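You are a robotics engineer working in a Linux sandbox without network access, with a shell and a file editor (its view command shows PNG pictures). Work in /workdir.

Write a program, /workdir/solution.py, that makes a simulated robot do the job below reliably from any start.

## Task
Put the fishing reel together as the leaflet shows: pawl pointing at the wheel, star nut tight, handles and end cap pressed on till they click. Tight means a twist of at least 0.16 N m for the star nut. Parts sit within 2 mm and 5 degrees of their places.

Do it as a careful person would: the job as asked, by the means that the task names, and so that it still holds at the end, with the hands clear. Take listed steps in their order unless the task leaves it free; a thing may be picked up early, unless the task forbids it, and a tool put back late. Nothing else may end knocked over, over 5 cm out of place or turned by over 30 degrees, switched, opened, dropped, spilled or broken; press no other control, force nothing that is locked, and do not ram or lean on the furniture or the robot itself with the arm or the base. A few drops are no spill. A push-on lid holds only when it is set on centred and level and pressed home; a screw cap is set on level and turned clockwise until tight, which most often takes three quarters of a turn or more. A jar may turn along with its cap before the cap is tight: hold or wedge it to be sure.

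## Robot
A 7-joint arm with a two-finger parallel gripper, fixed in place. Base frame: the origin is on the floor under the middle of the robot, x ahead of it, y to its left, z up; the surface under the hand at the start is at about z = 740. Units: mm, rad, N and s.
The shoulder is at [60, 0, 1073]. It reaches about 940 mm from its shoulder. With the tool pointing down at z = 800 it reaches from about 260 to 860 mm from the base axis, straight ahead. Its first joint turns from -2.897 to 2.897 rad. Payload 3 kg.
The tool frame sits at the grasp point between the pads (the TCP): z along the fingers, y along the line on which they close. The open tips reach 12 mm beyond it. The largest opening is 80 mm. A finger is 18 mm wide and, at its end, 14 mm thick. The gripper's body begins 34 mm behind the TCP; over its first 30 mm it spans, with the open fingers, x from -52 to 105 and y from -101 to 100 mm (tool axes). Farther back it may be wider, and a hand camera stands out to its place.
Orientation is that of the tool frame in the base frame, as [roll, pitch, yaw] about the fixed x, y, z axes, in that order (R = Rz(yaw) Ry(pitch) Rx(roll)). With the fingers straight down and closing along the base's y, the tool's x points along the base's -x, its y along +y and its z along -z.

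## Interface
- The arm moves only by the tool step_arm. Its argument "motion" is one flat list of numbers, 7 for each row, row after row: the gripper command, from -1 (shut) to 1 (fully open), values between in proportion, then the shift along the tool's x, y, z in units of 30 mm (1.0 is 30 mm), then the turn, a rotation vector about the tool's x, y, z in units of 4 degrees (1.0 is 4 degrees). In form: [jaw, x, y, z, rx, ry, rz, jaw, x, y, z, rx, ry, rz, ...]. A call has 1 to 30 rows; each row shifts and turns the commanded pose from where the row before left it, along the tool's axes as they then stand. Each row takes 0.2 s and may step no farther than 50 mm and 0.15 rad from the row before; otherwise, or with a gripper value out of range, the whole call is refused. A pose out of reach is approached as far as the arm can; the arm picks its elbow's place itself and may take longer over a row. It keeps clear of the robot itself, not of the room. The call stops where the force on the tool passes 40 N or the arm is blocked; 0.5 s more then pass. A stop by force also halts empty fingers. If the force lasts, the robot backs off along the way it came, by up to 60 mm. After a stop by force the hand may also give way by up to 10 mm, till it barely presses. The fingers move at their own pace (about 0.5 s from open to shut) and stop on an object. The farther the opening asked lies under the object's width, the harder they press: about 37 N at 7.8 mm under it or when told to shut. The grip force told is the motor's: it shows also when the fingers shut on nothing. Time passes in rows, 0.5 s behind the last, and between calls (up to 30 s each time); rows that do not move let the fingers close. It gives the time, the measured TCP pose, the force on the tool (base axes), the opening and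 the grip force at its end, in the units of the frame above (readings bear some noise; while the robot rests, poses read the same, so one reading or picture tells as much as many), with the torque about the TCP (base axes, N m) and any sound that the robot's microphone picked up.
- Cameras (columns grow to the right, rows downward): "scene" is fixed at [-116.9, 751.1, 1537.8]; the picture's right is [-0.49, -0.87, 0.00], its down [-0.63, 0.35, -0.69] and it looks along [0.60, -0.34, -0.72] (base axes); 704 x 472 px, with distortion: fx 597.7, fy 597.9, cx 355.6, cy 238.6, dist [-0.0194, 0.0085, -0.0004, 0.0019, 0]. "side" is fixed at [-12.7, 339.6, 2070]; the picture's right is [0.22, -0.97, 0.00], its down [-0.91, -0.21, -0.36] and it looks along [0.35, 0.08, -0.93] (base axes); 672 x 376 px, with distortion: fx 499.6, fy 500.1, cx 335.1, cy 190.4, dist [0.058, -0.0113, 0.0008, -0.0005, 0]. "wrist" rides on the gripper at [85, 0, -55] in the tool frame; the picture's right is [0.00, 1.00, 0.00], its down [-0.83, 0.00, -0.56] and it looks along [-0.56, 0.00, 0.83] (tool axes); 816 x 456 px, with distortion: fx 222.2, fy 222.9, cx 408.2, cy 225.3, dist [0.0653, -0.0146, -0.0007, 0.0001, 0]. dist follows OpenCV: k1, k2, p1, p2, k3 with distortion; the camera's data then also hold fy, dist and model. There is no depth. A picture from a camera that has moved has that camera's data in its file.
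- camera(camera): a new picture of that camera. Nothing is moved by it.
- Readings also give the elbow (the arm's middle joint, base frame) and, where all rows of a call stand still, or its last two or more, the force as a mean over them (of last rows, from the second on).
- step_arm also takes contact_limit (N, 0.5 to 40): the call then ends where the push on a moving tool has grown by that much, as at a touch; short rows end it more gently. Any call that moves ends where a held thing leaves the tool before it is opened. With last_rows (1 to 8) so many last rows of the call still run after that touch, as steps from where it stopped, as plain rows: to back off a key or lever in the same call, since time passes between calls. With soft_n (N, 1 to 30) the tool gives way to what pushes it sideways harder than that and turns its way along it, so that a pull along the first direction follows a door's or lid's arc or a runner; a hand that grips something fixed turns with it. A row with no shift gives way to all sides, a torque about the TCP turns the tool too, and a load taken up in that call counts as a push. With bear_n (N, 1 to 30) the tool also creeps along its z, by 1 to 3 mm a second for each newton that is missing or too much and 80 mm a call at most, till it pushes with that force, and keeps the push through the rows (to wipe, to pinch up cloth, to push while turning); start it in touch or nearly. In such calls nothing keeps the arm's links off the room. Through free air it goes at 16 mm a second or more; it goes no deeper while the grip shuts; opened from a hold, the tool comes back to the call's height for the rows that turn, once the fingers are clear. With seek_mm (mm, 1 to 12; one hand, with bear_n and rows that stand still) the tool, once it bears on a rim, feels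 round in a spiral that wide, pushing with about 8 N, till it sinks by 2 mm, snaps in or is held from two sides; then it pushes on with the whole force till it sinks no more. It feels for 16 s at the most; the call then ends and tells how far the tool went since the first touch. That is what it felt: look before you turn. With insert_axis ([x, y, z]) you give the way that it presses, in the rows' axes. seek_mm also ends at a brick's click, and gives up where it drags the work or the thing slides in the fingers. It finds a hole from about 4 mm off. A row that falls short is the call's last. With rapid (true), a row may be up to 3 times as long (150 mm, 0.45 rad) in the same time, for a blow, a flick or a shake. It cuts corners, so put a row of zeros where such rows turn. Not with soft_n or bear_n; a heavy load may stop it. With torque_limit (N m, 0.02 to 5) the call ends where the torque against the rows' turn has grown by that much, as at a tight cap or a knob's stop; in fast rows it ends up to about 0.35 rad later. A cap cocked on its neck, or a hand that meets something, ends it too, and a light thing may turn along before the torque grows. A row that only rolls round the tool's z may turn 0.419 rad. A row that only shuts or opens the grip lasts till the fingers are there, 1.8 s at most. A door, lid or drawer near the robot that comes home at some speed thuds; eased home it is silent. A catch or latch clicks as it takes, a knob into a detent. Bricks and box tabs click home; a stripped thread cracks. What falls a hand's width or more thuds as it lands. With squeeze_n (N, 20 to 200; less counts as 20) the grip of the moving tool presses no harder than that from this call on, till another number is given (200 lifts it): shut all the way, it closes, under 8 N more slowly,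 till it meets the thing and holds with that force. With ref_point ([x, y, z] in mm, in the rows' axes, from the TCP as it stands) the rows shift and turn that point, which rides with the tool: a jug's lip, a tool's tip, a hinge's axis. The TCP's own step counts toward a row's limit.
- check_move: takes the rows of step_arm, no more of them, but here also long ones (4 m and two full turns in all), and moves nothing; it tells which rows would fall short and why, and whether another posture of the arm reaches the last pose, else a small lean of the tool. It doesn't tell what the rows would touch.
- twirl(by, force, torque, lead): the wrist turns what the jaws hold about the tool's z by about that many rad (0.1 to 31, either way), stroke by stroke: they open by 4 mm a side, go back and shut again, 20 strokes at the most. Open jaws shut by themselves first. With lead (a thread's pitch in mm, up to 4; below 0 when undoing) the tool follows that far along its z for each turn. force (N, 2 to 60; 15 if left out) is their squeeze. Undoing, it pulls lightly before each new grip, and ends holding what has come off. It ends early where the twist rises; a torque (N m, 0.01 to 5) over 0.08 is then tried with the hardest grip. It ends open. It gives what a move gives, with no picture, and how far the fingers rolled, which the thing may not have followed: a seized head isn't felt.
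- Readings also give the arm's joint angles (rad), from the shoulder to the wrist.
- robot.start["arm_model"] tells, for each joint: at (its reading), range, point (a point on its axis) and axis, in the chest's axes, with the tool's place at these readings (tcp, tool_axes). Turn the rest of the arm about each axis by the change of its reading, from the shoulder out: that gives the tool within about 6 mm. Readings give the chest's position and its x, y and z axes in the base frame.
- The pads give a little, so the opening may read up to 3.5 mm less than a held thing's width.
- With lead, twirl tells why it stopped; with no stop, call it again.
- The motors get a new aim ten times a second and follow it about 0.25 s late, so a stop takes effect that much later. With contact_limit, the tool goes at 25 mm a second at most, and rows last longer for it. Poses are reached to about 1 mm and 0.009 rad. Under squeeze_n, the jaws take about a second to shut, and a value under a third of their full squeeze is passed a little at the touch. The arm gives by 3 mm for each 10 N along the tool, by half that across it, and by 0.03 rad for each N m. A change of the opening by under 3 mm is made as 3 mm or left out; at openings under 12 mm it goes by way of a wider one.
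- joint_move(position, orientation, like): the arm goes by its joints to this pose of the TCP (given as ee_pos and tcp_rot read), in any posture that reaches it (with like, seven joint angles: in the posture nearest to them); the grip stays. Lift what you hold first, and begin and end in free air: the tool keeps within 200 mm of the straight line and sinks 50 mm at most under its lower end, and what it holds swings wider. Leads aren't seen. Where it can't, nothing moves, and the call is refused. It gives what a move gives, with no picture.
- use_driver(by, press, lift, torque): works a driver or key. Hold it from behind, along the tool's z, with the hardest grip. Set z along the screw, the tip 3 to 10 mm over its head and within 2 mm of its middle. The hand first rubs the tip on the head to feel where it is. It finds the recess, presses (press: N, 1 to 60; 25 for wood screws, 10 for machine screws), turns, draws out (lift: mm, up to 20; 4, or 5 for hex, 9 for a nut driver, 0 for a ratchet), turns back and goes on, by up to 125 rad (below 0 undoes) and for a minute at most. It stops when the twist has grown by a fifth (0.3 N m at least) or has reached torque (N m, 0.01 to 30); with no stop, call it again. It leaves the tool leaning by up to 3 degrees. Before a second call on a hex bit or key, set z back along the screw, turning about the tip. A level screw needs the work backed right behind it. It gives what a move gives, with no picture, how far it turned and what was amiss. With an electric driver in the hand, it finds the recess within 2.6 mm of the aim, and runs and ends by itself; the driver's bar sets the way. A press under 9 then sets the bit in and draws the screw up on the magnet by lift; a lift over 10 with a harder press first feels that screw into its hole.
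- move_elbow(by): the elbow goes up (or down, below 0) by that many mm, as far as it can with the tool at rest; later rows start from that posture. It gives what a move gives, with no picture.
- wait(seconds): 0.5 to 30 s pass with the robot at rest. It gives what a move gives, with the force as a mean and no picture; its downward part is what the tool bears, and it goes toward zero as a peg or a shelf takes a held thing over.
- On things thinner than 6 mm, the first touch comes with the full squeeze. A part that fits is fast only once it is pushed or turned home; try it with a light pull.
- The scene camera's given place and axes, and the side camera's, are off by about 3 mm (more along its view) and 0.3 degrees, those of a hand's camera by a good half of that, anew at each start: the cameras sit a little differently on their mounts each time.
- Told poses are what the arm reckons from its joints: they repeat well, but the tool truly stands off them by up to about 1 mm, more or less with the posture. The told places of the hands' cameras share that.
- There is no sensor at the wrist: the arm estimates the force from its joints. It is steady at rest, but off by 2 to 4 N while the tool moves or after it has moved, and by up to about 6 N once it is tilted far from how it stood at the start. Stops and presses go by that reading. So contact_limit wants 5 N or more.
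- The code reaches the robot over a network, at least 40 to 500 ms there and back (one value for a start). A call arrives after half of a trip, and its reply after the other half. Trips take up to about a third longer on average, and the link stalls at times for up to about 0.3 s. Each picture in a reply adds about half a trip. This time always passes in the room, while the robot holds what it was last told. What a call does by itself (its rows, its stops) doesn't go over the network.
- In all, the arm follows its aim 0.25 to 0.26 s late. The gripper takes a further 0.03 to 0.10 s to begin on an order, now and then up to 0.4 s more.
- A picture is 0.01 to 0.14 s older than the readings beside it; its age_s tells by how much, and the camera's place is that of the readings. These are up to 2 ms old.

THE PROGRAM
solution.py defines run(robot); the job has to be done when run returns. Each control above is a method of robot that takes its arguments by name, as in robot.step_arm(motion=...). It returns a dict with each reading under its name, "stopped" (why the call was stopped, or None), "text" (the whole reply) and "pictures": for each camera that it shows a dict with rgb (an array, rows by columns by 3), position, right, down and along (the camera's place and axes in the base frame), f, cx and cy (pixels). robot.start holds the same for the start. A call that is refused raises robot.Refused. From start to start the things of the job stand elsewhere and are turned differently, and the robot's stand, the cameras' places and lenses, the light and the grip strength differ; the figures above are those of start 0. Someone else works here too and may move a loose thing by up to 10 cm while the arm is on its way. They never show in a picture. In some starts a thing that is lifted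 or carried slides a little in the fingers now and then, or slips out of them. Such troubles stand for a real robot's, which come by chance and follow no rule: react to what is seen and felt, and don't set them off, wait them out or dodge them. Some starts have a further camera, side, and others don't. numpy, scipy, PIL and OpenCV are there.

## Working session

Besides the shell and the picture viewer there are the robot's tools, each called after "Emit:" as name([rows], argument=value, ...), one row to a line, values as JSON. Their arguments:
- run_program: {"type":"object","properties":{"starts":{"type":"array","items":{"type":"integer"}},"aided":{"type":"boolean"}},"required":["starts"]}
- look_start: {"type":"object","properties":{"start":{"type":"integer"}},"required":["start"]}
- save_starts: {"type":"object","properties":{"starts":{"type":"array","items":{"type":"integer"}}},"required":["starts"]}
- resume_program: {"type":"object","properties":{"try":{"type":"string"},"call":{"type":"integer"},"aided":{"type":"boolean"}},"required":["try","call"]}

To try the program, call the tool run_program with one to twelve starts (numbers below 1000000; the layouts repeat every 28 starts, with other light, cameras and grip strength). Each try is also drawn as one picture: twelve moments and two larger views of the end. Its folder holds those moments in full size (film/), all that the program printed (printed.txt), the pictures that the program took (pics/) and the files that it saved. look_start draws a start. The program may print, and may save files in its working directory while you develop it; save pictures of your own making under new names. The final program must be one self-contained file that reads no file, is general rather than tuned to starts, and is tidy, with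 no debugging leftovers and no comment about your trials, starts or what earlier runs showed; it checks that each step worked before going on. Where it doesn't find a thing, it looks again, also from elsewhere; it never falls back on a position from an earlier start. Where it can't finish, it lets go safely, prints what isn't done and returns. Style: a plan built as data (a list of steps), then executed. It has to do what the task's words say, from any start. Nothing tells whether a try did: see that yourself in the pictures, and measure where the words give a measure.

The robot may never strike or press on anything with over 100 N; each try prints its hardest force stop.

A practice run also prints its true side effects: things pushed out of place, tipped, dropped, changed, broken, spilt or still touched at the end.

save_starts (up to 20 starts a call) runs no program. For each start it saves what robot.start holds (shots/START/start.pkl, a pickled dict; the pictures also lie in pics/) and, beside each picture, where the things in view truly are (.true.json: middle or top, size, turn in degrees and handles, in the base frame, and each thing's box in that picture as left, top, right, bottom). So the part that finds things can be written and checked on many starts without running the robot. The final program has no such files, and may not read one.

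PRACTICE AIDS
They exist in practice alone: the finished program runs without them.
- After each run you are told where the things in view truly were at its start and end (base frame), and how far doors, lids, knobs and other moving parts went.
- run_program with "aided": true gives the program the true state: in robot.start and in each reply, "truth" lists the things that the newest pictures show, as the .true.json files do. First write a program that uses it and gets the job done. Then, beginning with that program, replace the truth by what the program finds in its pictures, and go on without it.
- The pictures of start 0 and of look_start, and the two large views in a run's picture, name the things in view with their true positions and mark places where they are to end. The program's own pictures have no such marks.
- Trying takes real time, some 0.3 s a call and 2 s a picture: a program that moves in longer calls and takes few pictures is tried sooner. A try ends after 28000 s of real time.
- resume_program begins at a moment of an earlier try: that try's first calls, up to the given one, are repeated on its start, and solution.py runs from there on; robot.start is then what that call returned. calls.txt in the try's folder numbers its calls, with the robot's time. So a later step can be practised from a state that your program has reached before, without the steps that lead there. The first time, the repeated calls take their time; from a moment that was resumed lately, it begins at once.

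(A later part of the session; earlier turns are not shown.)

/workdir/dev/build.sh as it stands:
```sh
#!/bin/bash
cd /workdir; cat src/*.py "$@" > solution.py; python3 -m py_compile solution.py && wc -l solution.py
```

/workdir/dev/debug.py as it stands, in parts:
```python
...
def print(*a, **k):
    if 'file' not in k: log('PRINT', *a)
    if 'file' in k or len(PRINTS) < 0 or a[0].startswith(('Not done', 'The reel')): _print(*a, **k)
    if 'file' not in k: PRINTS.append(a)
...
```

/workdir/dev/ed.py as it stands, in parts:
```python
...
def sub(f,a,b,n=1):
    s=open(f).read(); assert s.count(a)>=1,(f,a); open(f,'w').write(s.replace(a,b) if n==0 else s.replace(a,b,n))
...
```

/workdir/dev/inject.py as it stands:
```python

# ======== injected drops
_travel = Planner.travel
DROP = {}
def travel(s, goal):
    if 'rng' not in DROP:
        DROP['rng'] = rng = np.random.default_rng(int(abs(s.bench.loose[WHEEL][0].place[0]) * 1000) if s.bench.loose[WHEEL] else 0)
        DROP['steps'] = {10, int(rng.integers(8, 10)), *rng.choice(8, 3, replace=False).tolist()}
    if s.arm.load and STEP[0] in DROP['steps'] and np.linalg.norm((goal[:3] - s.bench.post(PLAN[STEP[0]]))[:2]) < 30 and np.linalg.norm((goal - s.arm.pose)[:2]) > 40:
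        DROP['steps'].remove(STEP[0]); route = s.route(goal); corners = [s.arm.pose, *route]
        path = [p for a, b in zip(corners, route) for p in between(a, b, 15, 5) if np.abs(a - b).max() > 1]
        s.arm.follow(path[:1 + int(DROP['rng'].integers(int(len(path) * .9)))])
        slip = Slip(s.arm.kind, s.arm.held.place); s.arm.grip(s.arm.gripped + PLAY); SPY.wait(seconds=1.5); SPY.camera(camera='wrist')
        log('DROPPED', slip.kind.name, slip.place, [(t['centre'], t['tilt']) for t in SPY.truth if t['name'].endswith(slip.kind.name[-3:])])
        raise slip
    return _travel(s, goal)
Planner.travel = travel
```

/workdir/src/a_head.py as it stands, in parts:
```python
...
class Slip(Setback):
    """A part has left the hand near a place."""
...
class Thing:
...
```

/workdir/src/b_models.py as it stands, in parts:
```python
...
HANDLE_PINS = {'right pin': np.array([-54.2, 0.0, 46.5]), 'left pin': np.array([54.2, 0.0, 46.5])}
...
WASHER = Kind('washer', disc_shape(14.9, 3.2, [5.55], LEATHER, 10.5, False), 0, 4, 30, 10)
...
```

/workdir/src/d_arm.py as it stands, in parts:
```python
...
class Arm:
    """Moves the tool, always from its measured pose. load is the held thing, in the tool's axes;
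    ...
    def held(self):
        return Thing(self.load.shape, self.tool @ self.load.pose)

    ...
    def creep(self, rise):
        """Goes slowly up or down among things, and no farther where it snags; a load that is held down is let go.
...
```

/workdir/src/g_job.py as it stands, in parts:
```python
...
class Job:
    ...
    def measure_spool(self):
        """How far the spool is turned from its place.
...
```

```bash
cd /workdir && cat src/f_moves.py
```

```text
# ---------------------------------------------------------------- planning moves

HOVER = 55.0        # the height over a grasp from which the part is measured
ASTRIDE = 15.0      # the opening with which the fingertips pass down the spindle
PALM_ROOM = 31.0    # how far the grasp point may go below the spindle's top


class Planner:
    """Chooses poses and ways for the hand that are in reach and clear of the things.
    failed: the poses that came to nothing since a part was last taken; those like them are shunned."""

    def __init__(self, arm, bench):
        self.arm, self.bench, self.failed = arm, bench, []

    def route(self, goal):
        """Up, across at the lowest clear height, and down; where that is out of reach, across below the higher end.
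        In a wide turn the tool stands upright, since in line with the forearm it may turn the wrist over.
        None if there is no such way."""
        arm, start, cloud = self.arm, self.arm.pose, self.bench.cloud()
        lower, higher = sorted((start[2], goal[2]))
        for height in (*np.arange(higher, TABLE_TOP + 420, 20), *np.arange(lower, higher, 20)[::-1]):
            first, last = lifted(start, height - start[2]), lifted(goal, height - goal[2])
            for detour in (0, 120):
                via = (first + last) / 2 - np.r_[detour * towards_yaw(heading(first + last)), 0, 0]
                via[4] -= np.clip(abs(goal[3] - start[3]) / 2 - 5, 0, max(via[4], 0))
                path = [first, *between(first, via, 18, 7), *between(via, last, 18, 7)]
                if all(arm.stretch(pose) < arm.FULL_STRETCH + 8
                       and self.bench.clearance(pose, arm.opening, cloud, arm.load) > 12 for pose in path):
                    return [first, first, via, last, last, goal]
        return None

    def travel(self, goal):
        route = self.route(goal)
        if route is None:
            raise Setback('there is no clear way')
        self.failed.append(goal)
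        self.drive(route)
        self.failed.pop()

    def drive(self, route):
        """Follows a route. Close to things, the hand leaves and arrives at a creep."""
        arm, bench, corners = self.arm, self.bench, [self.arm.pose, *route]

        def leeway(end, corner):
            close = bench.base and bench.clearance(end, arm.opening, bench.cloud(), arm.load) < 25
            return min(corner[2] - end[2], 30) if close and corner[2] > end[2] + 1 else 0
        rise, fall = leeway(*corners[:2]), leeway(corners[-1], corners[-2])
        if rise:
            arm.creep(rise)
        arm.follow([*route[:-1], lifted(route[-1], fall)])
        if fall:
            arm.creep(-fall)

    def strain(self, pose):
        """The cost of an arm that is nearly stretched out or much folded."""
        stretch = self.arm.stretch(pose)
        return np.inf if stretch > self.arm.FULL_STRETCH else max(0, stretch - 645) / 15 + max(0, 440 - stretch) / 25

    def effort(self, pose):
        change = np.abs(pose - self.arm.pose)
        distrust = 4 * sum(np.abs(np.delete(pose - failed, 2)).max() < 20 for failed in self.failed)
        return self.strain(pose) + abs(pose[3] - heading(pose)) / 90 + change[3] / 120 + change[4] / 40 + distrust

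    def choose(self, options, rate):
        """The best pose in reach, or None.
        options: (cost, pose); rate gives a pose's further cost and its last form."""
        rated = []
        for cost, pose in sorted(((cost + self.effort(pose), pose) for cost, pose in options),
                                 key=lambda option: option[0]):
            if cost == np.inf or (len(rated) > 20 and cost > min(total for total, _ in rated) + 2):
                break
            further, pose = rate(pose)
            if further < np.inf:
                rated.append((cost + further, pose))
        for _, pose in sorted(rated, key=lambda option: option[0])[:12]:
            route = self.route(lifted(pose, HOVER))
            if route and self.arm.can_follow([*route, pose]):
                return pose
        return None

    @staticmethod
    def tightness(gap):
        return max(0, 12 - gap) / 2.5 if gap > 1.5 else np.inf

    def roomiest(self, options, opening, cloud, floor):
        def rate(pose):
            return self.tightness(self.bench.clearance(pose, opening, cloud, floor=floor)), pose
        return self.choose(options, rate)

    def grasp(self, kind, thing, for_mounting):
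        """The tool's pose for taking a part: so that it can be mounted, or else just so that it can be shifted."""
        bench, axis, lean = self.bench, thing.pose[:3, 2], lean_of(thing.pose)
        spot, opening = apply(thing.pose, UP * kind.hold), kind.width + PLAY
        on_head = lean > 172
        if kind.is_on_edge(thing) or (on_head and for_mounting):
            return None
        if lean > 8 and not on_head:
            yaws = heading(axis) + np.array([0, 180])
        else:
            yaws = thing.yaw + np.arange(0, 360, kind.grip_period if for_mounting else min(kind.grip_period, 180))
        options = []
        for yaw in self.arm.yaws_at(spot, yaws):
            along = lean * np.cos(np.radians(yaw - heading(axis)))
            least, best, most = kind.tilts if for_mounting else (along - 44, along + 28 * on_head, along + 32)
            options += [(abs(tilt - best) / 10, np.r_[spot, yaw, tilt - along])
                        for tilt in {best, *np.arange(most, least - 1, -4)} if -50 < tilt - along < 40]
        others, cloud = bench.things(thing), bench.cloud(thing)
        tip = level(lattice(-11, 11, kind.width / 2 - 2, opening / 2 + 16, 2.75).reshape(-1, 2), 12)
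        core = apply(thing.pose, np.outer(np.arange(0.125, kind.height, 0.25), UP))

        def rate(pose):
            tips = apply(tool_frame(pose), np.r_[tip, tip * [1, -1, 1]])
            rise = max(0, np.max(ground_height(tips[:, :2], others) + 1.5 - tips[:, 2]))
            pose = lifted(pose, rise)
            gripped = apply(np.linalg.inv(tool_frame(pose)), core)
            overlap = 0.25 * np.sum((np.abs(gripped[:, 0]) < 9) & (gripped[:, 2] < 12 + 1.5 * (rise > 1.5)))
            if overlap < (2.75 if self.failed else 1.75):
                return np.inf, pose
            gap = bench.clearance(pose, opening, cloud, floor=kind.middle(thing)[2] + 2)
            hidden = bench.hides(lifted(pose, HOVER), core[-1])
            return rise / 3 + max(0, 6 - overlap) / 1.5 + 3 * hidden + self.tightness(gap), pose
        return self.choose(options, rate)

    def pinch(self, kind, thing):
        """The tool's pose for taking a hemmed-in part across whatever the fingers can get at; None if there is none."""
        cloud, foot = self.bench.cloud(thing), np.r_[kind.middle(thing)[:2], thing.heights[0] + 2]
        options = [(abs(tilt) / 14 + abs(aside) / 3,
                    np.r_[foot + aside * towards_yaw(yaw) + UP * (12 + abs(tilt) / 13), yaw, tilt])
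                   for yaw in self.arm.yaws_at(foot, range(0, 360, 15))
                   for tilt in range(-42, 29, 14) for aside in (-5, 0, 5)]

        def rate(pose):
            opening = self.span(thing, pose) + PLAY
            gap = self.bench.clearance(pose, opening, cloud, floor=foot[2]) if opening < 80 else 0
            return opening / 4 + self.tightness(gap), pose
        return self.choose(options, rate)

    @staticmethod
    def span(thing, pose):
        """How wide a thing is along the line on which the fingers close; infinite where they would meet a slope."""
        points, (bottom, top) = apply(thing.pose, thing.shape.skin), thing.heights
        across = points @ towards_yaw(pose[3] + 90)
        steep = np.ptp(across[points[:, 2] > min(bottom + 4.5, (bottom + top) / 2)]) > np.ptp(across) - 2
        return np.ptp(across) if steep else np.inf

    def upright_tilt(self):
        axis = self.arm.load.pose[:3, 2]
        return heading([-axis[2], -axis[0]])

    def holding_at(self, foot, yaw):
        """The tool's pose that holds the load upright with its foot at a spot."""
        return tool_pose(self.arm.load.place, foot, yaw, self.upright_tilt())

    def load_yaw(self):
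        """The upright load's yaw less the tool's."""
        return heading((tool_frame(self.holding_at(np.zeros(3), 0)) @ self.arm.load.pose)[:, 0])

    def lowest(self, step, pose):
        """A pose over the step's post, raised to where the palm keeps off the spindle's top."""
        return lifted(pose, max(0, self.bench.post(step)[2] - PALM_ROOM - pose[2])) if step.post == 'spindle' else pose

    def mounting(self, step):
        """The tool's pose at the end of setting the load on its post."""
        bench, cloud, seat = self.bench, self.bench.cloud(), self.bench.seat(step)
        yaws = np.arange(0, 360, 10)
        if step.facing is not None:
            yaws = bench.base.yaw + step.facing - self.load_yaw() + np.arange(0, 360, step.part.period)
        options = [(0, self.lowest(step, self.holding_at(seat, yaw))) for yaw in self.arm.yaws_at(seat, yaws)]
        return self.roomiest(options, step.part.width + PLAY, cloud, seat[2] + 6)

    def tips_at(self, spot, tilts):
        """The ways of putting the fingertips' lowest edge on a spot."""
        return [(abs(tilt) / 8, tool_pose([9 * np.sign(tilt), 0, 12], spot, yaw, tilt))
                for tilt in tilts for yaw in self.arm.yaws_at(spot, np.arange(0, 360, 10))]

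    def pressing(self, step, height):
        """The tool's pose with the fingertips at this height on the axis of the step's post."""
        options = self.tips_at(np.r_[self.bench.post(step)[:2], height], (0, 28, -47))
        return self.roomiest(options, self.arm.opening, self.bench.cloud(step), height + 0.5)

    def viewing(self, spot):
        """A pose of the tool from which a spot is seen from close by; from another side, if it is over it already."""
        arm, bench, cloud = self.arm, self.bench, self.bench.cloud()
        over_it = np.linalg.norm((arm.place - spot)[:2]) < 5
        options = [(height / 40 + abs(tilt) / 15 + 4 * (over_it and abs(yaw - arm.pose[3]) < 45),
                    np.r_[spot + UP * height, yaw, tilt])
                   for height in (45, 75, 110, 150) for tilt in (0, -25, 25)
                   for yaw in arm.yaws_at(spot, np.arange(0, 360, 30))]

        def rate(pose):
            hidden = bench.hides(pose, spot + 5 * towards_yaw(pose[3] + 180))
            return 8 * hidden + self.tightness(bench.clearance(pose, arm.opening, cloud, arm.load) - 8), pose
        return self.choose(options, rate)

    def dragging(self, kind, thing):
        """The shut fingertips' pose on top of a hemmed-in part, and the way along which it is drawn into the open."""
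        bench, cloud = self.bench, self.bench.cloud(thing)
        top = np.r_[kind.middle(thing)[:2], thing.heights[1]]
        beside = cloud[cloud[:, 2] > thing.heights[0] + 3]
        least = min(2, kind.shape.gap(thing.pose, beside) - 0.5)
        ways = np.array([length * towards_yaw(yaw) for yaw in range(0, 360, 15) for length in (30, 60) if all(
            kind.shape.gap(frame(gone * towards_yaw(yaw)) @ thing.pose, beside) > least
            for gone in range(5, length + 1, 5))])
        for way in ways[np.argsort(-bench.room(top + ways, thing))][:6] if len(ways) else ():
            swept = np.concatenate([cloud - way * share for share in (0, 0.33, 0.67, 1)])
            pose = self.roomiest(self.tips_at(top, range(-35, 22, 7)), 0, swept, top[2] - 1)
            if pose is not None and self.arm.stretch(pose + np.r_[way, 0, 0]) < self.arm.FULL_STRETCH:
                return pose, way
        return None

    def tipping(self, kind, thing):
        """The tool's poses for taking a part that stands on its side by its faces, and for setting it on the
        rack's edge so far out that it tips flat."""
        arm, bench, cloud = self.arm, self.bench, self.bench.cloud(thing)
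        bottom, top = thing.heights
        spot = np.r_[kind.middle(thing)[:2], top + 6]
        options = [(abs(tilt) / 10 + rise, np.r_[spot + UP * rise, yaw, tilt])
                   for tilt in (0, -20, 20) for rise in (0, 2)
                   for yaw in arm.yaws_at(spot, heading(thing.pose[:3, 2]) + np.array([90, 270]))]
        grasp = self.roomiest(options, kind.height + PLAY, cloud, bottom + 2)
        if grasp is None:
            return None
        edges = [(x, y, RACK_TOP + grasp[2] - bottom) for x in (-32.5, 32.5) for y in (-68, -25, 25, 68)]
        options = [(0, np.r_[edge, yaw, grasp[4]]) for edge in apply(bench.rack.pose, edges)
                   for yaw in arm.yaws_at(edge, bench.rack.yaw + np.array([90, 270]))]
        brink = self.roomiest(options, kind.height + 2 * PLAY, cloud, TABLE_TOP + RACK_TOP + 1)
        return None if brink is None else (grasp, brink)

    def parking(self):
        """The tool's pose that lays the load on a free spot, turned so that it is easy to take again."""
        arm, bench, kind, cloud = self.arm, self.bench, self.arm.kind, self.bench.cloud()
        tilt = self.upright_tilt()
        on_side = kind.can_lie and abs(tilt) > 40
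        tilt = np.clip(tilt - 90 * np.sign(tilt) * on_side, -45, 30)
        tool = tool_frame([0, 0, 0, 0, tilt])
        laid = tool @ arm.load.pose
        depth = -min(apply(laid, kind.shape.skin)[:, 2].min(),
                     apply(tool, hand_shape(round(arm.width)).skin)[:, 2].min())
        pointing = heading(laid[:, 2] if on_side else laid[:, 0])

        def rate(pose):
            again = pose
            if on_side or kind is PAWL:
                again = np.r_[pose[:3], pose[3] + pointing, -35 if on_side else kind.tilts[1]]
            if len(arm.yaws_at(pose, [again[3] - 10, again[3] + 10])) < 2:
                return np.inf, pose
            gap = min(bench.clearance(each, kind.width + PLAY, cloud, floor=TABLE_TOP + 1) for each in (pose, again))
            gap = kind.shape.gap(tool_frame(pose) @ arm.load.pose, cloud, gap)
            return self.tightness(gap) + 2 * self.strain(again), pose
        spots = bench.free_spots(arm.place)[:30:2]
        return self.choose([(rank / 4, np.r_[spot + UP * depth, yaw, tilt]) for rank, spot in enumerate(spots)
                            for yaw in arm.yaws_at(spot, range(0, 360, 30))], rate)
```

```bash
cd /workdir && sed -n 1,300p src/g_job.py
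```

```text
# ---------------------------------------------------------------- the job

@dataclass(eq=False)
class Step:
    """Set a part on a post and finish it. seat: the height of its foot over the table when it is home.
    lead_in: how far down the post it goes without a firm push. facing: its yaw on the base, where that matters."""
    part: Kind
    post: str
    seat: float
    finish: str
    lead_in: float
    facing: float = None

    def __str__(self):
        return f'{self.part.name} on the {self.post}'


PLAN = [
    Step(WHEEL, 'spindle', 40, 'slide', lead_in=35),
    Step(PAWL, 'pawl pin', 35.5, 'point', lead_in=6, facing=90),
    Step(BEARING, 'spindle', 50, 'push', lead_in=2.5),
    Step(SPOOL, 'spindle', 54, 'slide', lead_in=65, facing=90),
    Step(BEARING, 'spindle', 95, 'push', lead_in=2.5),
    Step(WASHER, 'spindle', 103, 'slide', lead_in=30),
    Step(COLLAR, 'spindle', 107, 'slide', lead_in=26),
    Step(NUT, 'spindle', 116, 'tighten', lead_in=10),
    Step(HANDLE, 'right pin', 84, 'click', lead_in=10),
    Step(HANDLE, 'left pin', 84, 'click', lead_in=10),
    Step(CAP, 'spindle', 131, 'click', lead_in=2.5),
]

# Rounds of outlooks over the table: (radius, bearing from the reel's, the tool's yaw from that bearing, tilt).
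BEHIND = [(740, 15, -75, -15), (740, -15, 75, -15)]
OUTLOOKS = [
    [(470, -24, 0, -15), (470, 0, 0, -15), (470, 24, 0, -15)],
    [(620, 22, -60, -15), (600, 0, 0, -25), (620, -22, 60, -15)],
    [(420, -45, 0, -30), (410, 0, 0, -30), (420, 45, 0, -30)],
    BEHIND,
]
OUTLOOK_HEIGHT = 290.0
# Where a hole is sought, one try after the other, along the line of sight: the camera is least sure of that.
NUDGES = (0.0, 3.5, -3.5, 0.0)
ATTEMPTS = 8
SEAT_DOUBT = 3.5    # how far above its seat a part that is home may be seen or felt
NUT_TORQUE, NUT_PITCH = 0.3, 1.5


class Job:
    def __init__(self, robot):
        self.arm, self.bench = Arm(robot), Bench()
        self.eye, self.planner = Eye(self.arm, self.bench), Planner(self.arm, self.bench)
        self.searches = 0

    def needed(self, pose, purpose):
        if pose is None:
            raise Setback(f'no pose for {purpose} is in reach')
        return pose

    def unwind(self):
        """Restores the arm's posture high over the table, where the elbow stands right over the shoulder.
        A wrist that has turned over gets there only pointing outward."""
        arm = self.arm
        if arm.is_wound_up:
            aloft = lifted(self.outlook(heading(arm.place), 600, tilt=0), 80)
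            outward = [[np.r_[aloft[:3], arm.pose[3] + wrap(aloft[3] - arm.pose[3]), tilt]] for tilt in (60, 75)]
            routes = self.planner.route(aloft), *outward
            route = next((route for route in routes if route and arm.can_follow(route)), None)
            if route:
                self.planner.drive(route)
                arm.unwind(aloft)

    # ---- finding things

    def outlook(self, bearing, radius, turn=0, yaw=0, tilt=-15):
        place = radius * towards_yaw(bearing + turn) + UP * (TABLE_TOP + OUTLOOK_HEIGHT)
        return np.r_[place, bearing + turn + yaw, tilt]

    def look_round(self, bearing, outlooks):
        """Pictures from those of the outlooks that are in reach.
        Till the table is known, the hand swings round high over it."""
        arm, views = self.arm, []
        for outlook in outlooks:
            pose = self.outlook(bearing, *outlook)
            here, there = heading(arm.place), heading(pose)
            swing = [self.outlook(via, 470) for via in np.linspace(here, there, int(abs(there - here) / 50) + 2)[1:-1]]
            route = self.planner.route(pose) if self.bench.leaflet else [*swing, pose]
            if route and arm.can_follow(route):
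                self.planner.drive(route)
                views.append(self.eye.look())
        return views or [self.eye.look()], 700 * towards_yaw(bearing)

    def calibrate(self):
        """Calibrates the camera on the open fingers, if need be against another background."""
        self.arm.grip(80)
        for turn in (-20, 40, -20):
            if self.eye.calibrate():
                return
            self.look_round(heading(self.arm.place) + turn, OUTLOOKS[0][1:2])
        raise Setback('the fingers are not seen')

    def find_base(self, bearing):
        for turn in (0, -35, 35, 70, -70):
            views, middle = self.look_round(bearing + turn, OUTLOOKS[0][1:2])
            base = Chart(views, middle, 700).find_base()
            if base:
                return base
        raise Setback('the reel base is not seen')

    def survey(self):
        """Finds the base, the rack and the leaflet, and sights the parts."""
        self.calibrate()
        bearing = heading(self.find_base(heading(self.arm.place)).place)
        for outlooks in OUTLOOKS[:3]:
            views, middle = self.look_round(bearing, outlooks)
            if self.eye.find_fixtures(views, middle):
                return self.sight_all(views, middle)
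        raise Setback('the base, the rack or the leaflet is not seen')

    def sight_all(self, views, middle):
        """Sights all the parts that are still missing, in these views and from behind.
        Some are likely to be on the rack."""
        bench = self.bench
        kinds = [kind for kind in PARTS if bench.missing(kind)]
        on_rack = [(LIKELY, kind, Thing(kind.shape, ridge))
                   for kind, ridge in zip((BEARING, WASHER, BEARING), bench.ridges()) if kind in kinds]
        self.sight(kinds, views + self.look_round(heading(bench.base.place), BEHIND)[0], middle, on_rack)

    def sight(self, kinds, views, middle, hints=()):
        """Notes where parts of these kinds seem to lie: first as many as are missing, then a spare sighting of each.
        Every sighting is checked from close by before it is used."""
        bench, chart = self.bench, self.eye.chart(views, middle, 600)
        sightings = [(score, kind, thing) for kind in kinds for score, thing in chart.find(kind, 4)
                     if bench.is_free(kind, thing)]
        sightings = sorted([*sightings, *hints], key=lambda sighting: -sighting[0])
        for kind in kinds:
            bench.loose[kind] = []
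        for spare, (score, kind, thing) in itertools.product((0, 1), sightings):
            taken = any(old.shape.gap(old.pose, kind.middle(thing)[None]) < 4
                        for other in kinds for old in bench.loose[other])
            if not taken and len(bench.loose[kind]) < bench.missing(kind) + spare * (score > SURE or len(kinds) == 1):
                bench.loose[kind].append(thing)

    def next_guess(self, kind):
        """Where to look for a part next.
        Without a sighting, the table is looked over again, each time from elsewhere."""
        bench = self.bench
        while not bench.loose[kind]:
            self.searches += 1
            if self.searches > 2 * len(OUTLOOKS):
                raise Setback(f'no {kind.name} is seen')
            self.sight([kind], *self.look_round(heading(bench.base.place), OUTLOOKS[self.searches % len(OUTLOOKS)]))
            if kind in (BEARING, WASHER) and not bench.loose[kind]:
                bench.loose[kind].append(Thing(kind.shape, bench.ridges()[1]))
        return bench.loose[kind][0]

    # ---- taking and laying down

    def fetch(self, kind):
        """Ends with a part of this kind held so that it can be mounted.
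        Where grasps keep failing, all parts are sought afresh."""
        arm, planner, measured, views = self.arm, self.planner, None, []
        if len(planner.failed) % 3 == 2:
            self.sight_all(*self.look_round(heading(self.bench.base.place), OUTLOOKS[0]))
        for _ in range(24):
            thing = self.next_guess(kind)
            arm.opening = kind.width + PLAY
            grasp = planner.grasp(kind, thing, True)
            mountable = grasp is not None
            grasp = grasp if mountable else planner.grasp(kind, thing, False)
            if thing is measured and grasp is None:
                self.free(kind, thing)
            elif thing is measured and (len(views) > 3 or np.abs(arm.pose - lifted(grasp, HOVER)).max() < 9):
                self.take(kind, thing, grasp)
                if mountable:
                    return
                self.lay_down()
            else:
                views = views if thing is measured else []
                outlook = planner.viewing(kind.middle(thing)) if grasp is None else lifted(grasp, HOVER)
                measured = self.examine(kind, thing, outlook, views)
        raise Setback(f'no {kind.name} could be taken')

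    def examine(self, kind, guess, outlook, views):
        """Replaces a guess by the part that is seen there from the outlook, if there is one.
        A part that has fallen or is propped up is judged by all the views of it; one that has fallen is also
        viewed from another side where the first view leaves doubt."""
        bench, score, thing = self.bench, 0.0, guess
        askew = kind in bench.fallen or 8 < lean_of(guess.pose) < 60
        while outlook is not None:
            self.planner.travel(outlook)
            views.append(self.eye.look())
            score, thing = self.eye.locate(kind, thing, views if askew else views[-1:])
            doubtful = LIKELY - 0.05 < score < CERTAIN or (score > LIKELY / 3 and kind.is_on_edge(thing))
            again = doubtful and kind in bench.fallen and len(views) == 1
            outlook = self.planner.viewing(kind.middle(thing)) if again else None
        bench.loose[kind].remove(guess)
        if score < CREDIBLE:
            return None
        bench.note(kind, thing)
        return thing

    def free(self, kind, thing):
        """Tips or shifts a part that cannot be taken by its sides as it lies."""
        planner = self.planner
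        tipping = kind.is_on_edge(thing) and planner.tipping(kind, thing)
        if tipping:
            return self.tip_over(kind, thing, *tipping)
        pinch = planner.pinch(kind, thing)
        self.arm.opening = 0.0
        dragging = (pinch is None or len(planner.failed) > 1) and planner.dragging(kind, thing)
        if dragging:
            return self.drag(kind, thing, *dragging)
        if pinch is None:
            self.bench.loose[kind].remove(thing)
            raise Setback(f'the {kind.name} is out of reach')
        self.take(kind, thing, pinch, planner.span(thing, pinch))
        return self.lay_down()

    def drag(self, kind, thing, pose, way):
        """Draws a hemmed-in part into the open, with the fingertips on its top."""
        arm = self.arm
        self.planner.travel(lifted(pose, 8))
        arm.settle(lifted(pose, 6))
        arm.shift(-9 * UP, stride=1, contact_limit=LIGHT_TOUCH)
        arm.draw(way)
        arm.shift(UP * 30)
        self.bench.loose[kind][0] = Thing(kind.shape, frame(way) @ thing.pose)

    def tip_over(self, kind, thing, grasp, brink):
        """Lets a part that stands on its side tip flat off the rack's edge."""
        self.take(kind, thing, grasp, kind.height)
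        self.set_down(brink, kind.height + 2 * PLAY)

    def take(self, kind, thing, grasp, span=None):
        """Closes the fingers on a part and lifts it. For a thin one they first feel their way right down.
        span: its width between the pads, if it is not taken by its sides."""
        arm, width = self.arm, span or kind.width
        least = min(kind.width, kind.height) if span else width
        arm.opening = width + PLAY
        self.planner.travel(lifted(grasp, HOVER))
        self.planner.failed.append(grasp)
        arm.creep(grasp[2] + 22 - arm.place[2])
        if not arm.shift(grasp[:3] - arm.place, stride=5, contact_limit=10) and arm.place[2] > grasp[2] + 2.5:
            raise Setback(f'the fingers landed on something beside the {kind.name}')
        arm.settle(grasp, within=0.8)
        if grasp[2] > apply(thing.pose, UP * kind.hold)[2] + 1.5 and not span:
            arm.shift(-5 * UP, stride=1, contact_limit=LIGHT_TOUCH)
        if not arm.shut() or not least - 5 < arm.width < width + 3:
            arm.grip(width + PLAY)
            raise Setback(f'the fingers did not close on the {kind.name}')
        pose = np.linalg.inv(arm.tool) @ thing.pose
        if not span:
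            squared = Rotation.align_vectors([pose[:3, 2] * [1, 0, 1]], [pose[:3, 2]])[0].as_matrix()
            pose[:3, :3], pose[1, 3] = squared @ pose[:3, :3], 0
        arm.load = Thing(kind.shape, pose)
        self.bench.taken(kind, thing)
        arm.creep(20)
        self.planner.failed.clear()

    def lay_down(self):
        arm = self.arm
        pose = self.needed(self.planner.parking(), f'laying the {arm.kind.name} down')
        self.set_down(pose, max(arm.kind.width, arm.width) + PLAY)

    def set_down(self, pose, opening):
        self.planner.travel(lifted(pose, 22))
        self.arm.settle(lifted(pose, 22), within=0.6)
        self.let_go(26, opening)

    def let_go(self, depth, opening):
        """Lowers the held part till it touches, by that depth at most, and leaves it there."""
        arm = self.arm
        arm.shift(-depth * UP, stride=2, contact_limit=LIGHT_TOUCH)
        self.bench.note(arm.kind, arm.held)
        arm.grip(opening)
        arm.shift(UP * 30)

    def check_beneath(self, step):
        """Before the step's part covers them, goes over the parts that a falling thing may have turned."""
        bench = self.bench
        if step.part in bench.fallen and np.linalg.norm(self.next_guess(step.part).place - bench.base.place) < 170:
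            self.fetch(step.part)
            self.lay_down()
        for earlier in PLAN[:PLAN.index(step)]:
            if bench.fallen and earlier.facing is not None:
                self.perform(earlier, stray=(earlier.part, bench.post(earlier)))

    def make_room(self, step):
        """Shifts the parts that the step's part would shut in once it is mounted."""
        bench = self.bench
        seated = Thing(step.part.shape, frame(bench.seat(step), bench.base.yaw + step.facing))
        for kind in dict.fromkeys(later.part for later in PLAN[PLAN.index(step) + 1:]):
            for thing in [thing for thing in bench.loose[kind] if np.linalg.norm(thing.place - bench.base.place) < 200]:
                bench.mount(step, seated)
                shut_in = all(self.planner.grasp(kind, thing, for_mounting) is None for for_mounting in (True, False))
                bench.unmount(step)
                if shut_in:
                    bench.loose[kind].sort(key=lambda other: other is not thing)
                    self.fetch(kind)
```

```bash
cd /workdir && sed -n 300,560p src/g_job.py
```

```text
                    self.fetch(kind)
                    self.lay_down()

    # ---- mounting

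    def line_up(self, step):
        """Holds the part upright over its post and measures both; gives the tool's yaw for setting it on."""
        arm, bench, planner = self.arm, self.bench, self.planner
        for _ in range(3):
            yaw = self.needed(planner.mounting(step), f'setting the {step}')[3]
            planner.travel(planner.holding_at(bench.post(step) + 22 * UP, yaw))
            view = self.eye.look()
            if not self.eye.measure_load(view) or lean_of(arm.held.pose) > 25:
                break
            self.eye.refit_base(view)
            if lean_of(arm.held.pose) < 5:
                return yaw
        raise Setback('the part has swung round between the fingers')

    def set_on(self, step):
        """Lowers the held part onto its post and lets it go: once it is round the post, or will not lift off it."""
        arm, bench, planner = self.arm, self.bench, self.planner
        for nudge in NUDGES:
            if step.post in HANDLE_PINS:
                self.measure_spool()
            yaw = self.line_up(step)
            arm.settle(planner.holding_at(bench.post(step) + nudge * towards_yaw(yaw) + 5 * UP, yaw))
            self.thread(step, planner.lowest(step, planner.holding_at(bench.seat(step) - 2 * UP, yaw))[2])
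            if arm.snapped or self.is_threaded(step) or not self.lift_off(step):
                bench.mount(step, arm.held)
                arm.grip(step.part.width + PLAY)
                arm.shift(UP * 35)
                return
        raise Setback('the part does not go on')

    def thread(self, step, lowest):
        """Lets the held part down gently, to that height of the tool at most. Where it lands, the hole is felt for.
        A part that the post stops cannot be above it, whatever was measured."""
        arm = self.arm
        arm.snapped = False
        if arm.shift(-11 * UP, stride=1, contact_limit=LIGHT_TOUCH):
            arm.shift((lowest - arm.place[2]) * UP, stride=2.5, contact_limit=LIGHT_TOUCH)
        arm.load.pose[:3, 3] += np.clip(self.sunk(step), -2.5, 0) * UP @ arm.tool[:3, :3]
        caught = self.sunk(step) < step.lead_in and arm.seek()
        if (caught or self.sunk(step) > 1.8) and self.sunk(step) < 6:
            arm.shift(-10 * UP, stride=1, contact_limit=2.5 * LIGHT_TOUCH)

    def is_threaded(self, step):
        """Whether the held part has gone down round its post, and not beside it."""
        if self.sunk(step) < min(step.lead_in, 10):
            return False
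        seen = self.eye.measure_load(self.eye.look())
        held = self.arm.held
        return seen and lean_of(held.pose) < 14 and np.linalg.norm((held.place - self.bench.post(step))[:2]) < 6

    def lift_off(self, step):
        """Raises the held part over its post again; tells whether it came."""
        return self.arm.shift(UP * (self.sunk(step) + 15), stride=3, contact_limit=FIRM_PUSH - 7)

    def sunk(self, step):
        """How far down its post the held part is."""
        return self.bench.post(step)[2] - self.arm.held.place[2]

    def inspect(self, step):
        """How far the step's part is above its seat."""
        thing = self.eye.inspect(step, self.eye.look()) or self.look_at_post(step)
        if thing is None:
            raise Setback('the part is not on its post')
        return thing.place[2] - self.bench.seat(step)[2]

    def look_at(self, spot):
        if not self.arm.load:
            self.arm.opening = 60.0
        self.planner.travel(self.needed(self.planner.viewing(spot + UP), 'looking at the reel'))
        return self.eye.look()

    def look_at_post(self, step):
        if step.post in HANDLE_PINS:
            self.measure_spool()
        return self.eye.inspect(step, self.look_at(self.bench.post(step)))

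    def measure_spool(self):
        """How far the spool is turned from its place.
        It is looked at from one side after the other, till two measurements agree."""
        bench = self.bench
        for _ in range(4):
            before = bench.turn_of(bench.spool_step, 180)
            view = self.look_at(apply(bench.base.pose, SPINDLE_TOP))
            self.eye.refit_base(view)
            if self.eye.refit_spool(view) and abs(bench.turn_of(bench.spool_step, 180) - before) < 1.5:
                break
        return bench.turn_of(bench.spool_step, 180)

    def press(self, step, height, beyond=3.0):
        """Pushes the part's top down to a height with the fingertips, and on till it snaps or bears a firm push,
        but no farther than so much beyond. Gives how far above that height they stopped."""
        arm, bench = self.arm, self.bench
        pose = self.needed(self.planner.pressing(step, height), f'pressing the {step}')
        above = lifted(pose, max(bench.post(step)[2], bench.on_reel(step).place[2] + step.part.height) + 7 - height)
        self.planner.travel(above)
        arm.settle(above, within=0.6)
        rest = arm.force[2]
        arm.shift(pose[:3] - arm.place, stride=3, contact_limit=FIRM_PUSH - 7)
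        for _ in range(80):
            enough = FIRM_PUSH if arm.place[2] > pose[2] + 0.5 else FIRM_PUSH - 6
            if arm.snapped or arm.force[2] - rest > enough or arm.place[2] < pose[2] - beyond or not arm.shift(-2 * UP):
                break
        short = arm.place[2] - pose[2]
        arm.shift((above[2] - arm.place[2] + 30) * UP)
        return short

    def slide(self, step):
        """Sees that the part has slid home by itself, and pushes it there if it has not."""
        if self.inspect(step) > SEAT_DOUBT:
            self.push(step)

    def push(self, step):
        """Pushes the part down to its seat and feels that it is there."""
        home = self.bench.seat(step)[2] + step.part.height
        under_palm = self.bench.post(step)[2] - PALM_ROOM - 12
        above_seat = self.inspect(step)
        self.arm.opening = ASTRIDE if step.post == 'spindle' else 0.0
        if step.post == 'spindle' and home < under_palm < home + above_seat - 15:
            self.press(step, under_palm, beyond=-13)
        short = self.press(step, home)
        if short > SEAT_DOUBT or (short < -2 and self.inspect(step) > SEAT_DOUBT):
            raise Setback('the part does not go down to its seat')

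    def point(self, step):
        """Turns the part on its pin till it faces the right way. What one turn falls short by is added to the next."""
        arm, bench, lost = self.arm, self.bench, 0.0
        self.slide(step)
        for good_enough in (2.5, 2.5, 2.5, 3, 3.5, 4, 4):
            facing, miss = bench.base.yaw + step.facing, -bench.turn_of(step, 360)
            if abs(miss) < good_enough:
                return
            yaw = arm.yaws_at(bench.seat(step), [facing - np.clip(miss, -20, 20)])[0]
            grasp = np.r_[bench.seat(step) + UP * step.part.hold, yaw, step.part.tilts[1]]
            arm.opening = step.part.width + 2 * PLAY
            self.planner.travel(lifted(grasp, 25))
            arm.settle(grasp)
            arm.shut()
            arm.follow([arm.pose + [0, 0, 0, np.clip(miss + lost, -35, 35), 0]])
            arm.grip(step.part.width + PLAY)
            arm.shift(UP * 35)
            self.inspect(step)
            if abs(miss) < 15:
                lost = np.clip(lost - bench.turn_of(step, 360), -8, 8)
        raise Setback('the part does not point the right way')

    def tighten(self, step):
        """Turns the nut down its thread till it bears the twist."""
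        arm, bench = self.arm, self.bench
        self.inspect(step)
        nut = bench.on_reel(step)
        yaw = bench.base.yaw + wrap(nut.yaw - bench.base.yaw, step.part.period)
        grasp = np.r_[bench.post(step)[:2], nut.place[2] + step.part.hold, yaw, 0]
        arm.opening = step.part.width + PLAY
        self.planner.travel(lifted(grasp, 25))
        arm.settle(grasp)
        tight = any('rose to the torque' in arm.twirl(by=4 * np.pi, force=15, torque=NUT_TORQUE, lead=NUT_PITCH)
                    for _ in range(5))
        arm.shift(UP * 40)
        if not tight or self.inspect(step) > SEAT_DOUBT:
            raise Setback('the nut is not tight')

    def click(self, step):
        """Presses the part on till it is heard to click, and feels and sees that it is there."""
        self.inspect(step)
        self.arm.opening = 0.0
        short = self.press(step, self.bench.seat(step)[2] + step.part.height)
        self.inspect(step)
        if short > SEAT_DOUBT or not self.arm.snapped:
            raise Setback('the part has not clicked home')
        self.bench.seated(step)
        self.crank([other for other in self.bench.home if other.post in HANDLE_PINS][-1])

    def crank(self, step):
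        """Turns the spool back by the step's handle, where it has crept round."""
        arm, bench = self.arm, self.bench
        for _ in range(4):
            turn = self.measure_spool()
            if abs(turn) < 2.5:
                return
            arm.opening = step.part.width + PLAY
            spot = bench.seat(step) + UP * step.part.hold
            options = [(0, np.r_[spot, yaw, 0]) for yaw in arm.yaws_at(spot, range(0, 360, 15))]
            grasp = self.needed(self.planner.roomiest(options, arm.opening, bench.cloud(step), spot[2] - 12),
                                'turning the spool')
            self.planner.travel(lifted(grasp, 30))
            arm.settle(grasp)
            arm.shut()
            arm.follow([np.r_[apply(frame(bench.base.place, back), arm.place - bench.base.place), grasp[3:]]
                        for back in np.linspace(0, -turn, int(abs(turn) / 4) + 2)[1:]], stride=2)
            arm.grip(step.part.width + PLAY)
            arm.shift(UP * 45)
        raise Setback('the spool does not stay turned as the leaflet shows')

    # ---- carrying the plan out

    def perform(self, step, stray=None):
        """Carries out one step. stray: a part that has left the hand, and the place near which it must be."""
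        arm, bench = self.arm, self.bench
        arm.snapped = False
        for _ in range(ATTEMPTS):
            self.searches = 0
            try:
                self.unwind()
                if arm.load:
                    self.lay_down()
                if not (stray and self.look_at_post(step)):
                    if stray:
                        bench.dropped(*stray)
                    stray = None
                    if step.part is SPOOL:
                        self.make_room(step)
                        self.check_beneath(step)
                    self.fetch(step.part)
                    self.unwind()
                    self.set_on(step)
                    stray = step.part, bench.post(step)
                getattr(self, step.finish)(step)
                return bench.seated(step)
            except Setback as setback:
                print(f'{step}: {setback}')
                if isinstance(setback, Slip):
                    stray = setback.kind, setback.place
        raise Setback(f'gave up after {ATTEMPTS} attempts')

    def withdraw(self):
        """Lays down what is still held, on a free spot or else right where it is, and takes the hand away."""
        arm = self.arm
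        for attempt in range(ATTEMPTS):
            try:
                if arm.load and attempt < ATTEMPTS // 2:
                    self.lay_down()
                elif arm.load:
                    self.let_go(arm.held.heights[0] - TABLE_TOP + 4, arm.kind.width + PLAY)
                if self.bench.base:
                    self.planner.travel(self.outlook(heading(self.bench.base.place), 470))
                return
            except Setback as setback:
                print(f'withdrawing: {setback}')


def run(robot):
    job, steps = Job(robot), list(PLAN)
    try:
        job.survey()
        while steps:
            job.perform(steps[0])
            steps.pop(0)
    except Exception as trouble:
        print(f'Stopped: {trouble!r}')
    job.withdraw()
    print('Not done: ' + ', '.join(map(str, steps)) if steps else 'The reel is put together.')
```

```bash
cd /workdir && ls runs | tail -30 && ls runs/053_start167 && grep -h "spool \[" runs/053_start16[789]/log.txt | cut -c1-120 | head -60; cat dev/sum.sh; cat dev/resume.py; cat dev/ed.py
```

```text
053_start177
053_start178
054_start179
054_start180
054_start181
054_start182
054_start183
054_start184
054_start185
054_start186
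054_start187
054_start188
054_start189
054_start190
055_start191
055_start192
055_start193
055_start194
055_start195
055_start196
055_start197
055_start198
055_start199
055_start200
055_start201
055_start202
056_start198
057_start198
058_start198
059_start198
calls.txt
film
film.png
log.txt
pics
printed.txt
rec.pkl
solution.py
305 p46 676s   spool [0.8 0.6] [89.8] []
320 p50 698s   spool [0.4 0.7] [89.3] []
338 p53 718s   spool [0.7 0.4] [89.1] []
352 p55 740s   spool [0.7 0.8] [89.4] []
374 p60 770s   spool [0.7 0.7] [90.7] []
412 p66 820s   spool [0.9 0.7] [90.8] []
296 p46 566s   spool [0.8 0.6] [90.7] []
322 p51 599s   spool [0.6 0.4] [87.8] []
325 p52 603s   spool [0.6 0.4] [90.0] []
328 p53 607s   spool [0.6 0.3] [87.9] []
331 p54 611s   spool [0.6 0.4] [90.1] []
347 p56 639s   spool [0.7 0.6] [88.0] []
350 p57 643s   spool [0.8 0.6] [90.2] []
353 p58 646s   spool [0.7 0.6] [88.1] []
356 p59 650s   spool [0.7 0.6] [90.0] []
386 p64 698s   spool [0.7 0.6] [87.2] []
389 p65 702s   spool [0.7 0.6] [87.1] []
401 p66 717s   spool [0.7 0.5] [89.4] []
404 p67 721s   spool [0.8 0.6] [89.5] []
439 p73 762s   spool [0.8 0.5] [89.4] []
272 p44 569s   spool [0.8 0.5] [89.9] []
296 p49 613s   spool [0.6 0.3] [93.4] []
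299 p50 617s   spool [0.8 0.4] [93.2] []
310 p51 631s   spool [0.7 0.4] [89.3] []
313 p52 635s   spool [0.6 0.4] [89.2] []
327 p54 660s   spool [0.7 0.7] [89.3] []
350 p59 688s   spool [0.8 0.7] [88.2] []
388 p65 732s   spool [0.8 0.7] [88.3] []
#!/bin/bash
# sum.sh RUN : drops, setbacks and force stops of each start
for d in /workdir/runs/$1_*; do echo "== ${d##*start} $(tail -1 $d/log.txt | cut -c1-70)"; grep -E "STEP|DROPPED|PRINT|passed its|unwind" $d/log.txt | sed 's/np.float64//; s/  */ /g' | awk '/ STEP /{if(o)print "  s" s, t0 "-" $3, o; s=$5;t0=$3;o="";next} /DROPPED/{sub(/.*DROPPED /,""); gsub(/\.[0-9]*/,""); sub(/\[[^\]]*\]/,""); o=o " DROP " $0 ";";next} /passed its/{o=o " FORCE;";next} /unwind/{o=o " UNWIND;"; next} /put together|Not done/{next} {sub(/.*: /,""); sub(/^the /,""); o=o " " substr($0,1,22) ";"} END{if(o)print "  s" s, t0 "-" $3, o}' | cut -c1-${W:-200}; done
# usage: resume.py RUN PIC|sN experiment.py  -> writes solution.py with the job's state embedded; prints the call to resume at
import sys,glob,pickle,base64,subprocess,zlib
run,at,exp=sys.argv[1:4]
R=pickle.load(open(glob.glob(f'/workdir/runs/{run}')[0]+'/rec.pkl','rb'))
r=[r for r in R if (r['tag']=='step' and r['step']==int(at[1:]) if at[0]=='s' else r['tag']=='look' and r['pic']==int(at))][0]
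r=dict(r); r.pop('truth')
src=''.join(open(f).read() for f in sorted(glob.glob('/workdir/src/*.py')))+open('/workdir/dev/debug.py').read()
src+=f'''
import base64,zlib
STATE=pickle.loads(zlib.decompress(base64.b64decode({base64.b64encode(zlib.compress(pickle.dumps(r)))!r})))
def restore(robot):
    r=STATE; KN={{k.name:k for k in PARTS}}; st=dict(r['reading']); st.update(robot.start); st.setdefault('arm_model',dict(point=[[60,0,0]])); st.setdefault('chest position',[0,0,1073]); robot.start=st
    j=Job(robot); j.arm.reading=dict(st); st['joint angles']=[0.506, -0.342, 0.012, 2.32, 0.005, 1.162, 0.515]; b=j.bench; j.arm.opening=r['opening']; j.arm.load=r['load'] and Thing(KN[r['load'][0]].shape,r['load'][1])
    b.base,b.rack,b.leaflet=(Thing(k.shape,r[n]) for k,n in ((BASE,'base'),(RACK,'rack'),(LEAFLET,'leaflet')))
    b.table_outline=r['outline']; b.loose={{KN[n]:[Thing(KN[n].shape,p) for p in v] for n,v in r['loose'].items()}}; b.mounted={{PLAN[i]:p for i,p in r['mounted'].items()}}
    j.eye.shift,j.eye.table_tone=r['shift'],r['tone']; STEP[0]=r['step']; b.home=[PLAN[i] for i in r.get('home',range(r['step'] or 0))]; b.fallen={{KN[n] for n in r.get('fallen',[])}}; j.eye.base_fits=r.get('fits',3)
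    for k,v in r.get('extra',{{}}).items(): setattr(*(lambda o,a:(getattr(j,o),a))(*k.split('.')),v)
    return j
def _run(robot): experiment(restore(robot))
def tr(name):
    SPY.camera(camera='wrist'); return [(t['centre'],t['yaw'],t['tilt']) for t in SPY.truth if t['name'].endswith(name)]
'''+open(exp).read()
open('/workdir/solution.py','w').write(src); print('call',r['call'])
import re
B,C,D,E,F,G=['/workdir/src/'+x+'.py' for x in 'b_models c_vision d_arm e_bench f_moves g_job'.split()]
A='/workdir/src/a_head.py'
def sub(f,a,b,n=1):
    s=open(f).read(); assert s.count(a)>=1,(f,a); open(f,'w').write(s.replace(a,b) if n==0 else s.replace(a,b,n))
def method(f,name,new):
    """replace a method (4-space indent) by new text"""
    s=open(f).read(); m=re.search(r'^    def '+name+r'\(.*?(?=^    (def|@|# ----) ?|^\S|\Z)',s,re.S|re.M); assert m,name
    tail=re.search(r'\n*\Z',m.group(0)).group(0)
    open(f,'w').write(s[:m.start()]+(new.strip('\n')+tail if new else '')+s[m.end():])
```

```bash
cd /workdir && sed -n 190,206p runs/055_start198/calls.txt | cut -c1-260; cat runs/055_start198/printed.txt | head -40
```

```text
190 311.1 s step_arm
191 311.3 s camera
192 312.7 s check_move
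193 316.6 s step_arm
194 317.8 s step_arm
195 319.5 s step_arm
196 320.6 s step_arm
197 326.3 s step_arm
198 327.2 s step_arm
199 328.8 s step_arm
200 329.5 s check_move
201 330.7 s step_arm
202 331.4 s check_move
203 332.5 s step_arm
204 333.6 s step_arm
205 333.9 s check_move
206 337.3 s step_arm
washer on the spindle: the arm was stopped on its way
washer on the spindle: the washer slipped out of the fingers
The reel is put together.
```

```bash
cd /workdir && cp -r src dev/src_056 && python3 - <<'EOF'
exec(open('dev/ed.py').read())
sub(G, """        self.crank([other for other in self.bench.home if other.post in HANDLE_PINS][-1])

    def crank(self, step):
        \"\"\"Turns the spool back by the step's handle, where it has crept round.\"\"\"
        arm, bench = self.arm, self.bench
        for _ in range(4):
            turn = self.measure_spool()
            if abs(turn) < 2.5:
                return
""", """        self.crank()

    def crank(self):
        \"\"\"Turns the spool back by its newest handle, where it has crept round; finely once both handles are on.\"\"\"
        arm, bench = self.arm, self.bench
        *earlier, step = (step for step in bench.home if step.post in HANDLE_PINS)
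        for good_enough in (1.5, 1.5, 2, 2.5):
            turn = self.measure_spool()
            if abs(turn) < (good_enough if earlier else 2.5):
                return
""")
s=open('dev/inject.py').read()
open('dev/inject.py','w').write(s.replace("Slip(s.arm.kind, s.arm.held.place)","Slip(s.arm.kind, s.arm.held.place, 'was dropped')"))
EOF
cat > dev/exp_lift.py <<'EOF'

def run(robot):
    st = dict(robot.start); st.setdefault('arm_model', dict(point=[[60, 0, 0]])); st.setdefault('chest position', [0, 0, 1073]); robot.start = st
    arm = Arm(robot); arm.opening = 0.0; arm.gripped = arm.width
    arm.load = Thing(WASHER.shape, np.eye(4))
    old = arm.take_in
    def spy(r):
        print(np.round(r['ee_pos'], 1), r['contact_force'], r['gripper_width'], r['clock'], (r['stopped'] or '')[:70]); return old(r)
    arm.take_in = spy
    print('start', arm.place, arm.width)
    try:
        arm.creep(20); print('lifted')
    except Setback as s:
        print('setback', s)
    arm.creep(40); print('free', arm.place)
EOF
dev/build.sh dev/exp_lift.py
```

```text
2001 solution.py
```

Emit:
resume_program(try="runs/055_start198", call=198)

```text
start 198: the program ran to its end; ended at 334 s after 4 calls; force stops 0; side effects: none; picture: runs/060_start198/film.png
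truly, at the start (base frame, mm): toothed click wheel middle [421.0, 534.0, 745.0], turned 89.0 degrees; ball bearing middle [424.0, 693.0, 759.0], turned -45.0 degrees; wooden spool middle [774.0, 266.0, 763.0], turned 158.0 degrees; ball bearing middle [495.0, 622.0, 759.0], turned -45.0 degrees; leather drag washer middle [459.0, 665.0, 756.0], turned -54.0 degrees; black drag collar middle [346.0, 466.0, 744.0], turned -167.0 degrees; red pawl middle [517.0, 362.0, 746.0], turned 91.0 degrees; star nut middle [296.0, 533.0, 746.0], turned -22.0 degrees; brass end cap middle [415.0, 398.0, 749.0], turned -11.0 degrees; cream handle middle [460.0, 260.0, 751.0], turned 120.0 degrees; cream handle middle [559.0, 146.0, 751.0], turned 87.0 degrees
truly, at the end (base frame, mm): wooden spool middle [587.0, 474.0, 818.0], turned 136.0 degrees; ball bearing middle [587.0, 474.0, 838.0], turned -78.0 degrees; leather drag washer middle [450.0, 657.0, 763.0], turned -135.0 degrees; black drag collar middle [346.0, 466.0, 744.0], turned -167.0 degrees; star nut middle [296.0, 533.0, 746.0], turned -22.0 degrees; brass end cap middle [415.0, 398.0, 749.0], turned -11.0 degrees; cream handle middle [460.0, 260.0, 751.0], turned 120.0 degrees; cream handle middle [559.0, 146.0, 751.0], turned 87.0 degrees; reel leaflet middle [823.0, 577.0, 873.0], turned -42.0 degrees
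start [462.8 662.6 762.3] 16.2
[463.  662.8 762.4] [0.2, 3.2, -4.8] 15.6 328.7 stopped in row 4: the force on the tool changed by as much as was aske
[463.  662.9 762.5] [0.6, 2.0, -2.6] 15.3 330.1 stopped in row 3: the force on the tool changed by as much as was aske
[462.6 661.8 763. ] [0.1, 0.1, -2.1] 27.3 331.1 
setback the washer could not be lifted
[462.9 662.9 803.2] [0.2, -0.7, -3.8] 27.3 333.6 
free [462.9 662.9 803.2]
```

```bash
cd /workdir && dev/build.sh dev/debug.py
```

```text
2078 solution.py
```

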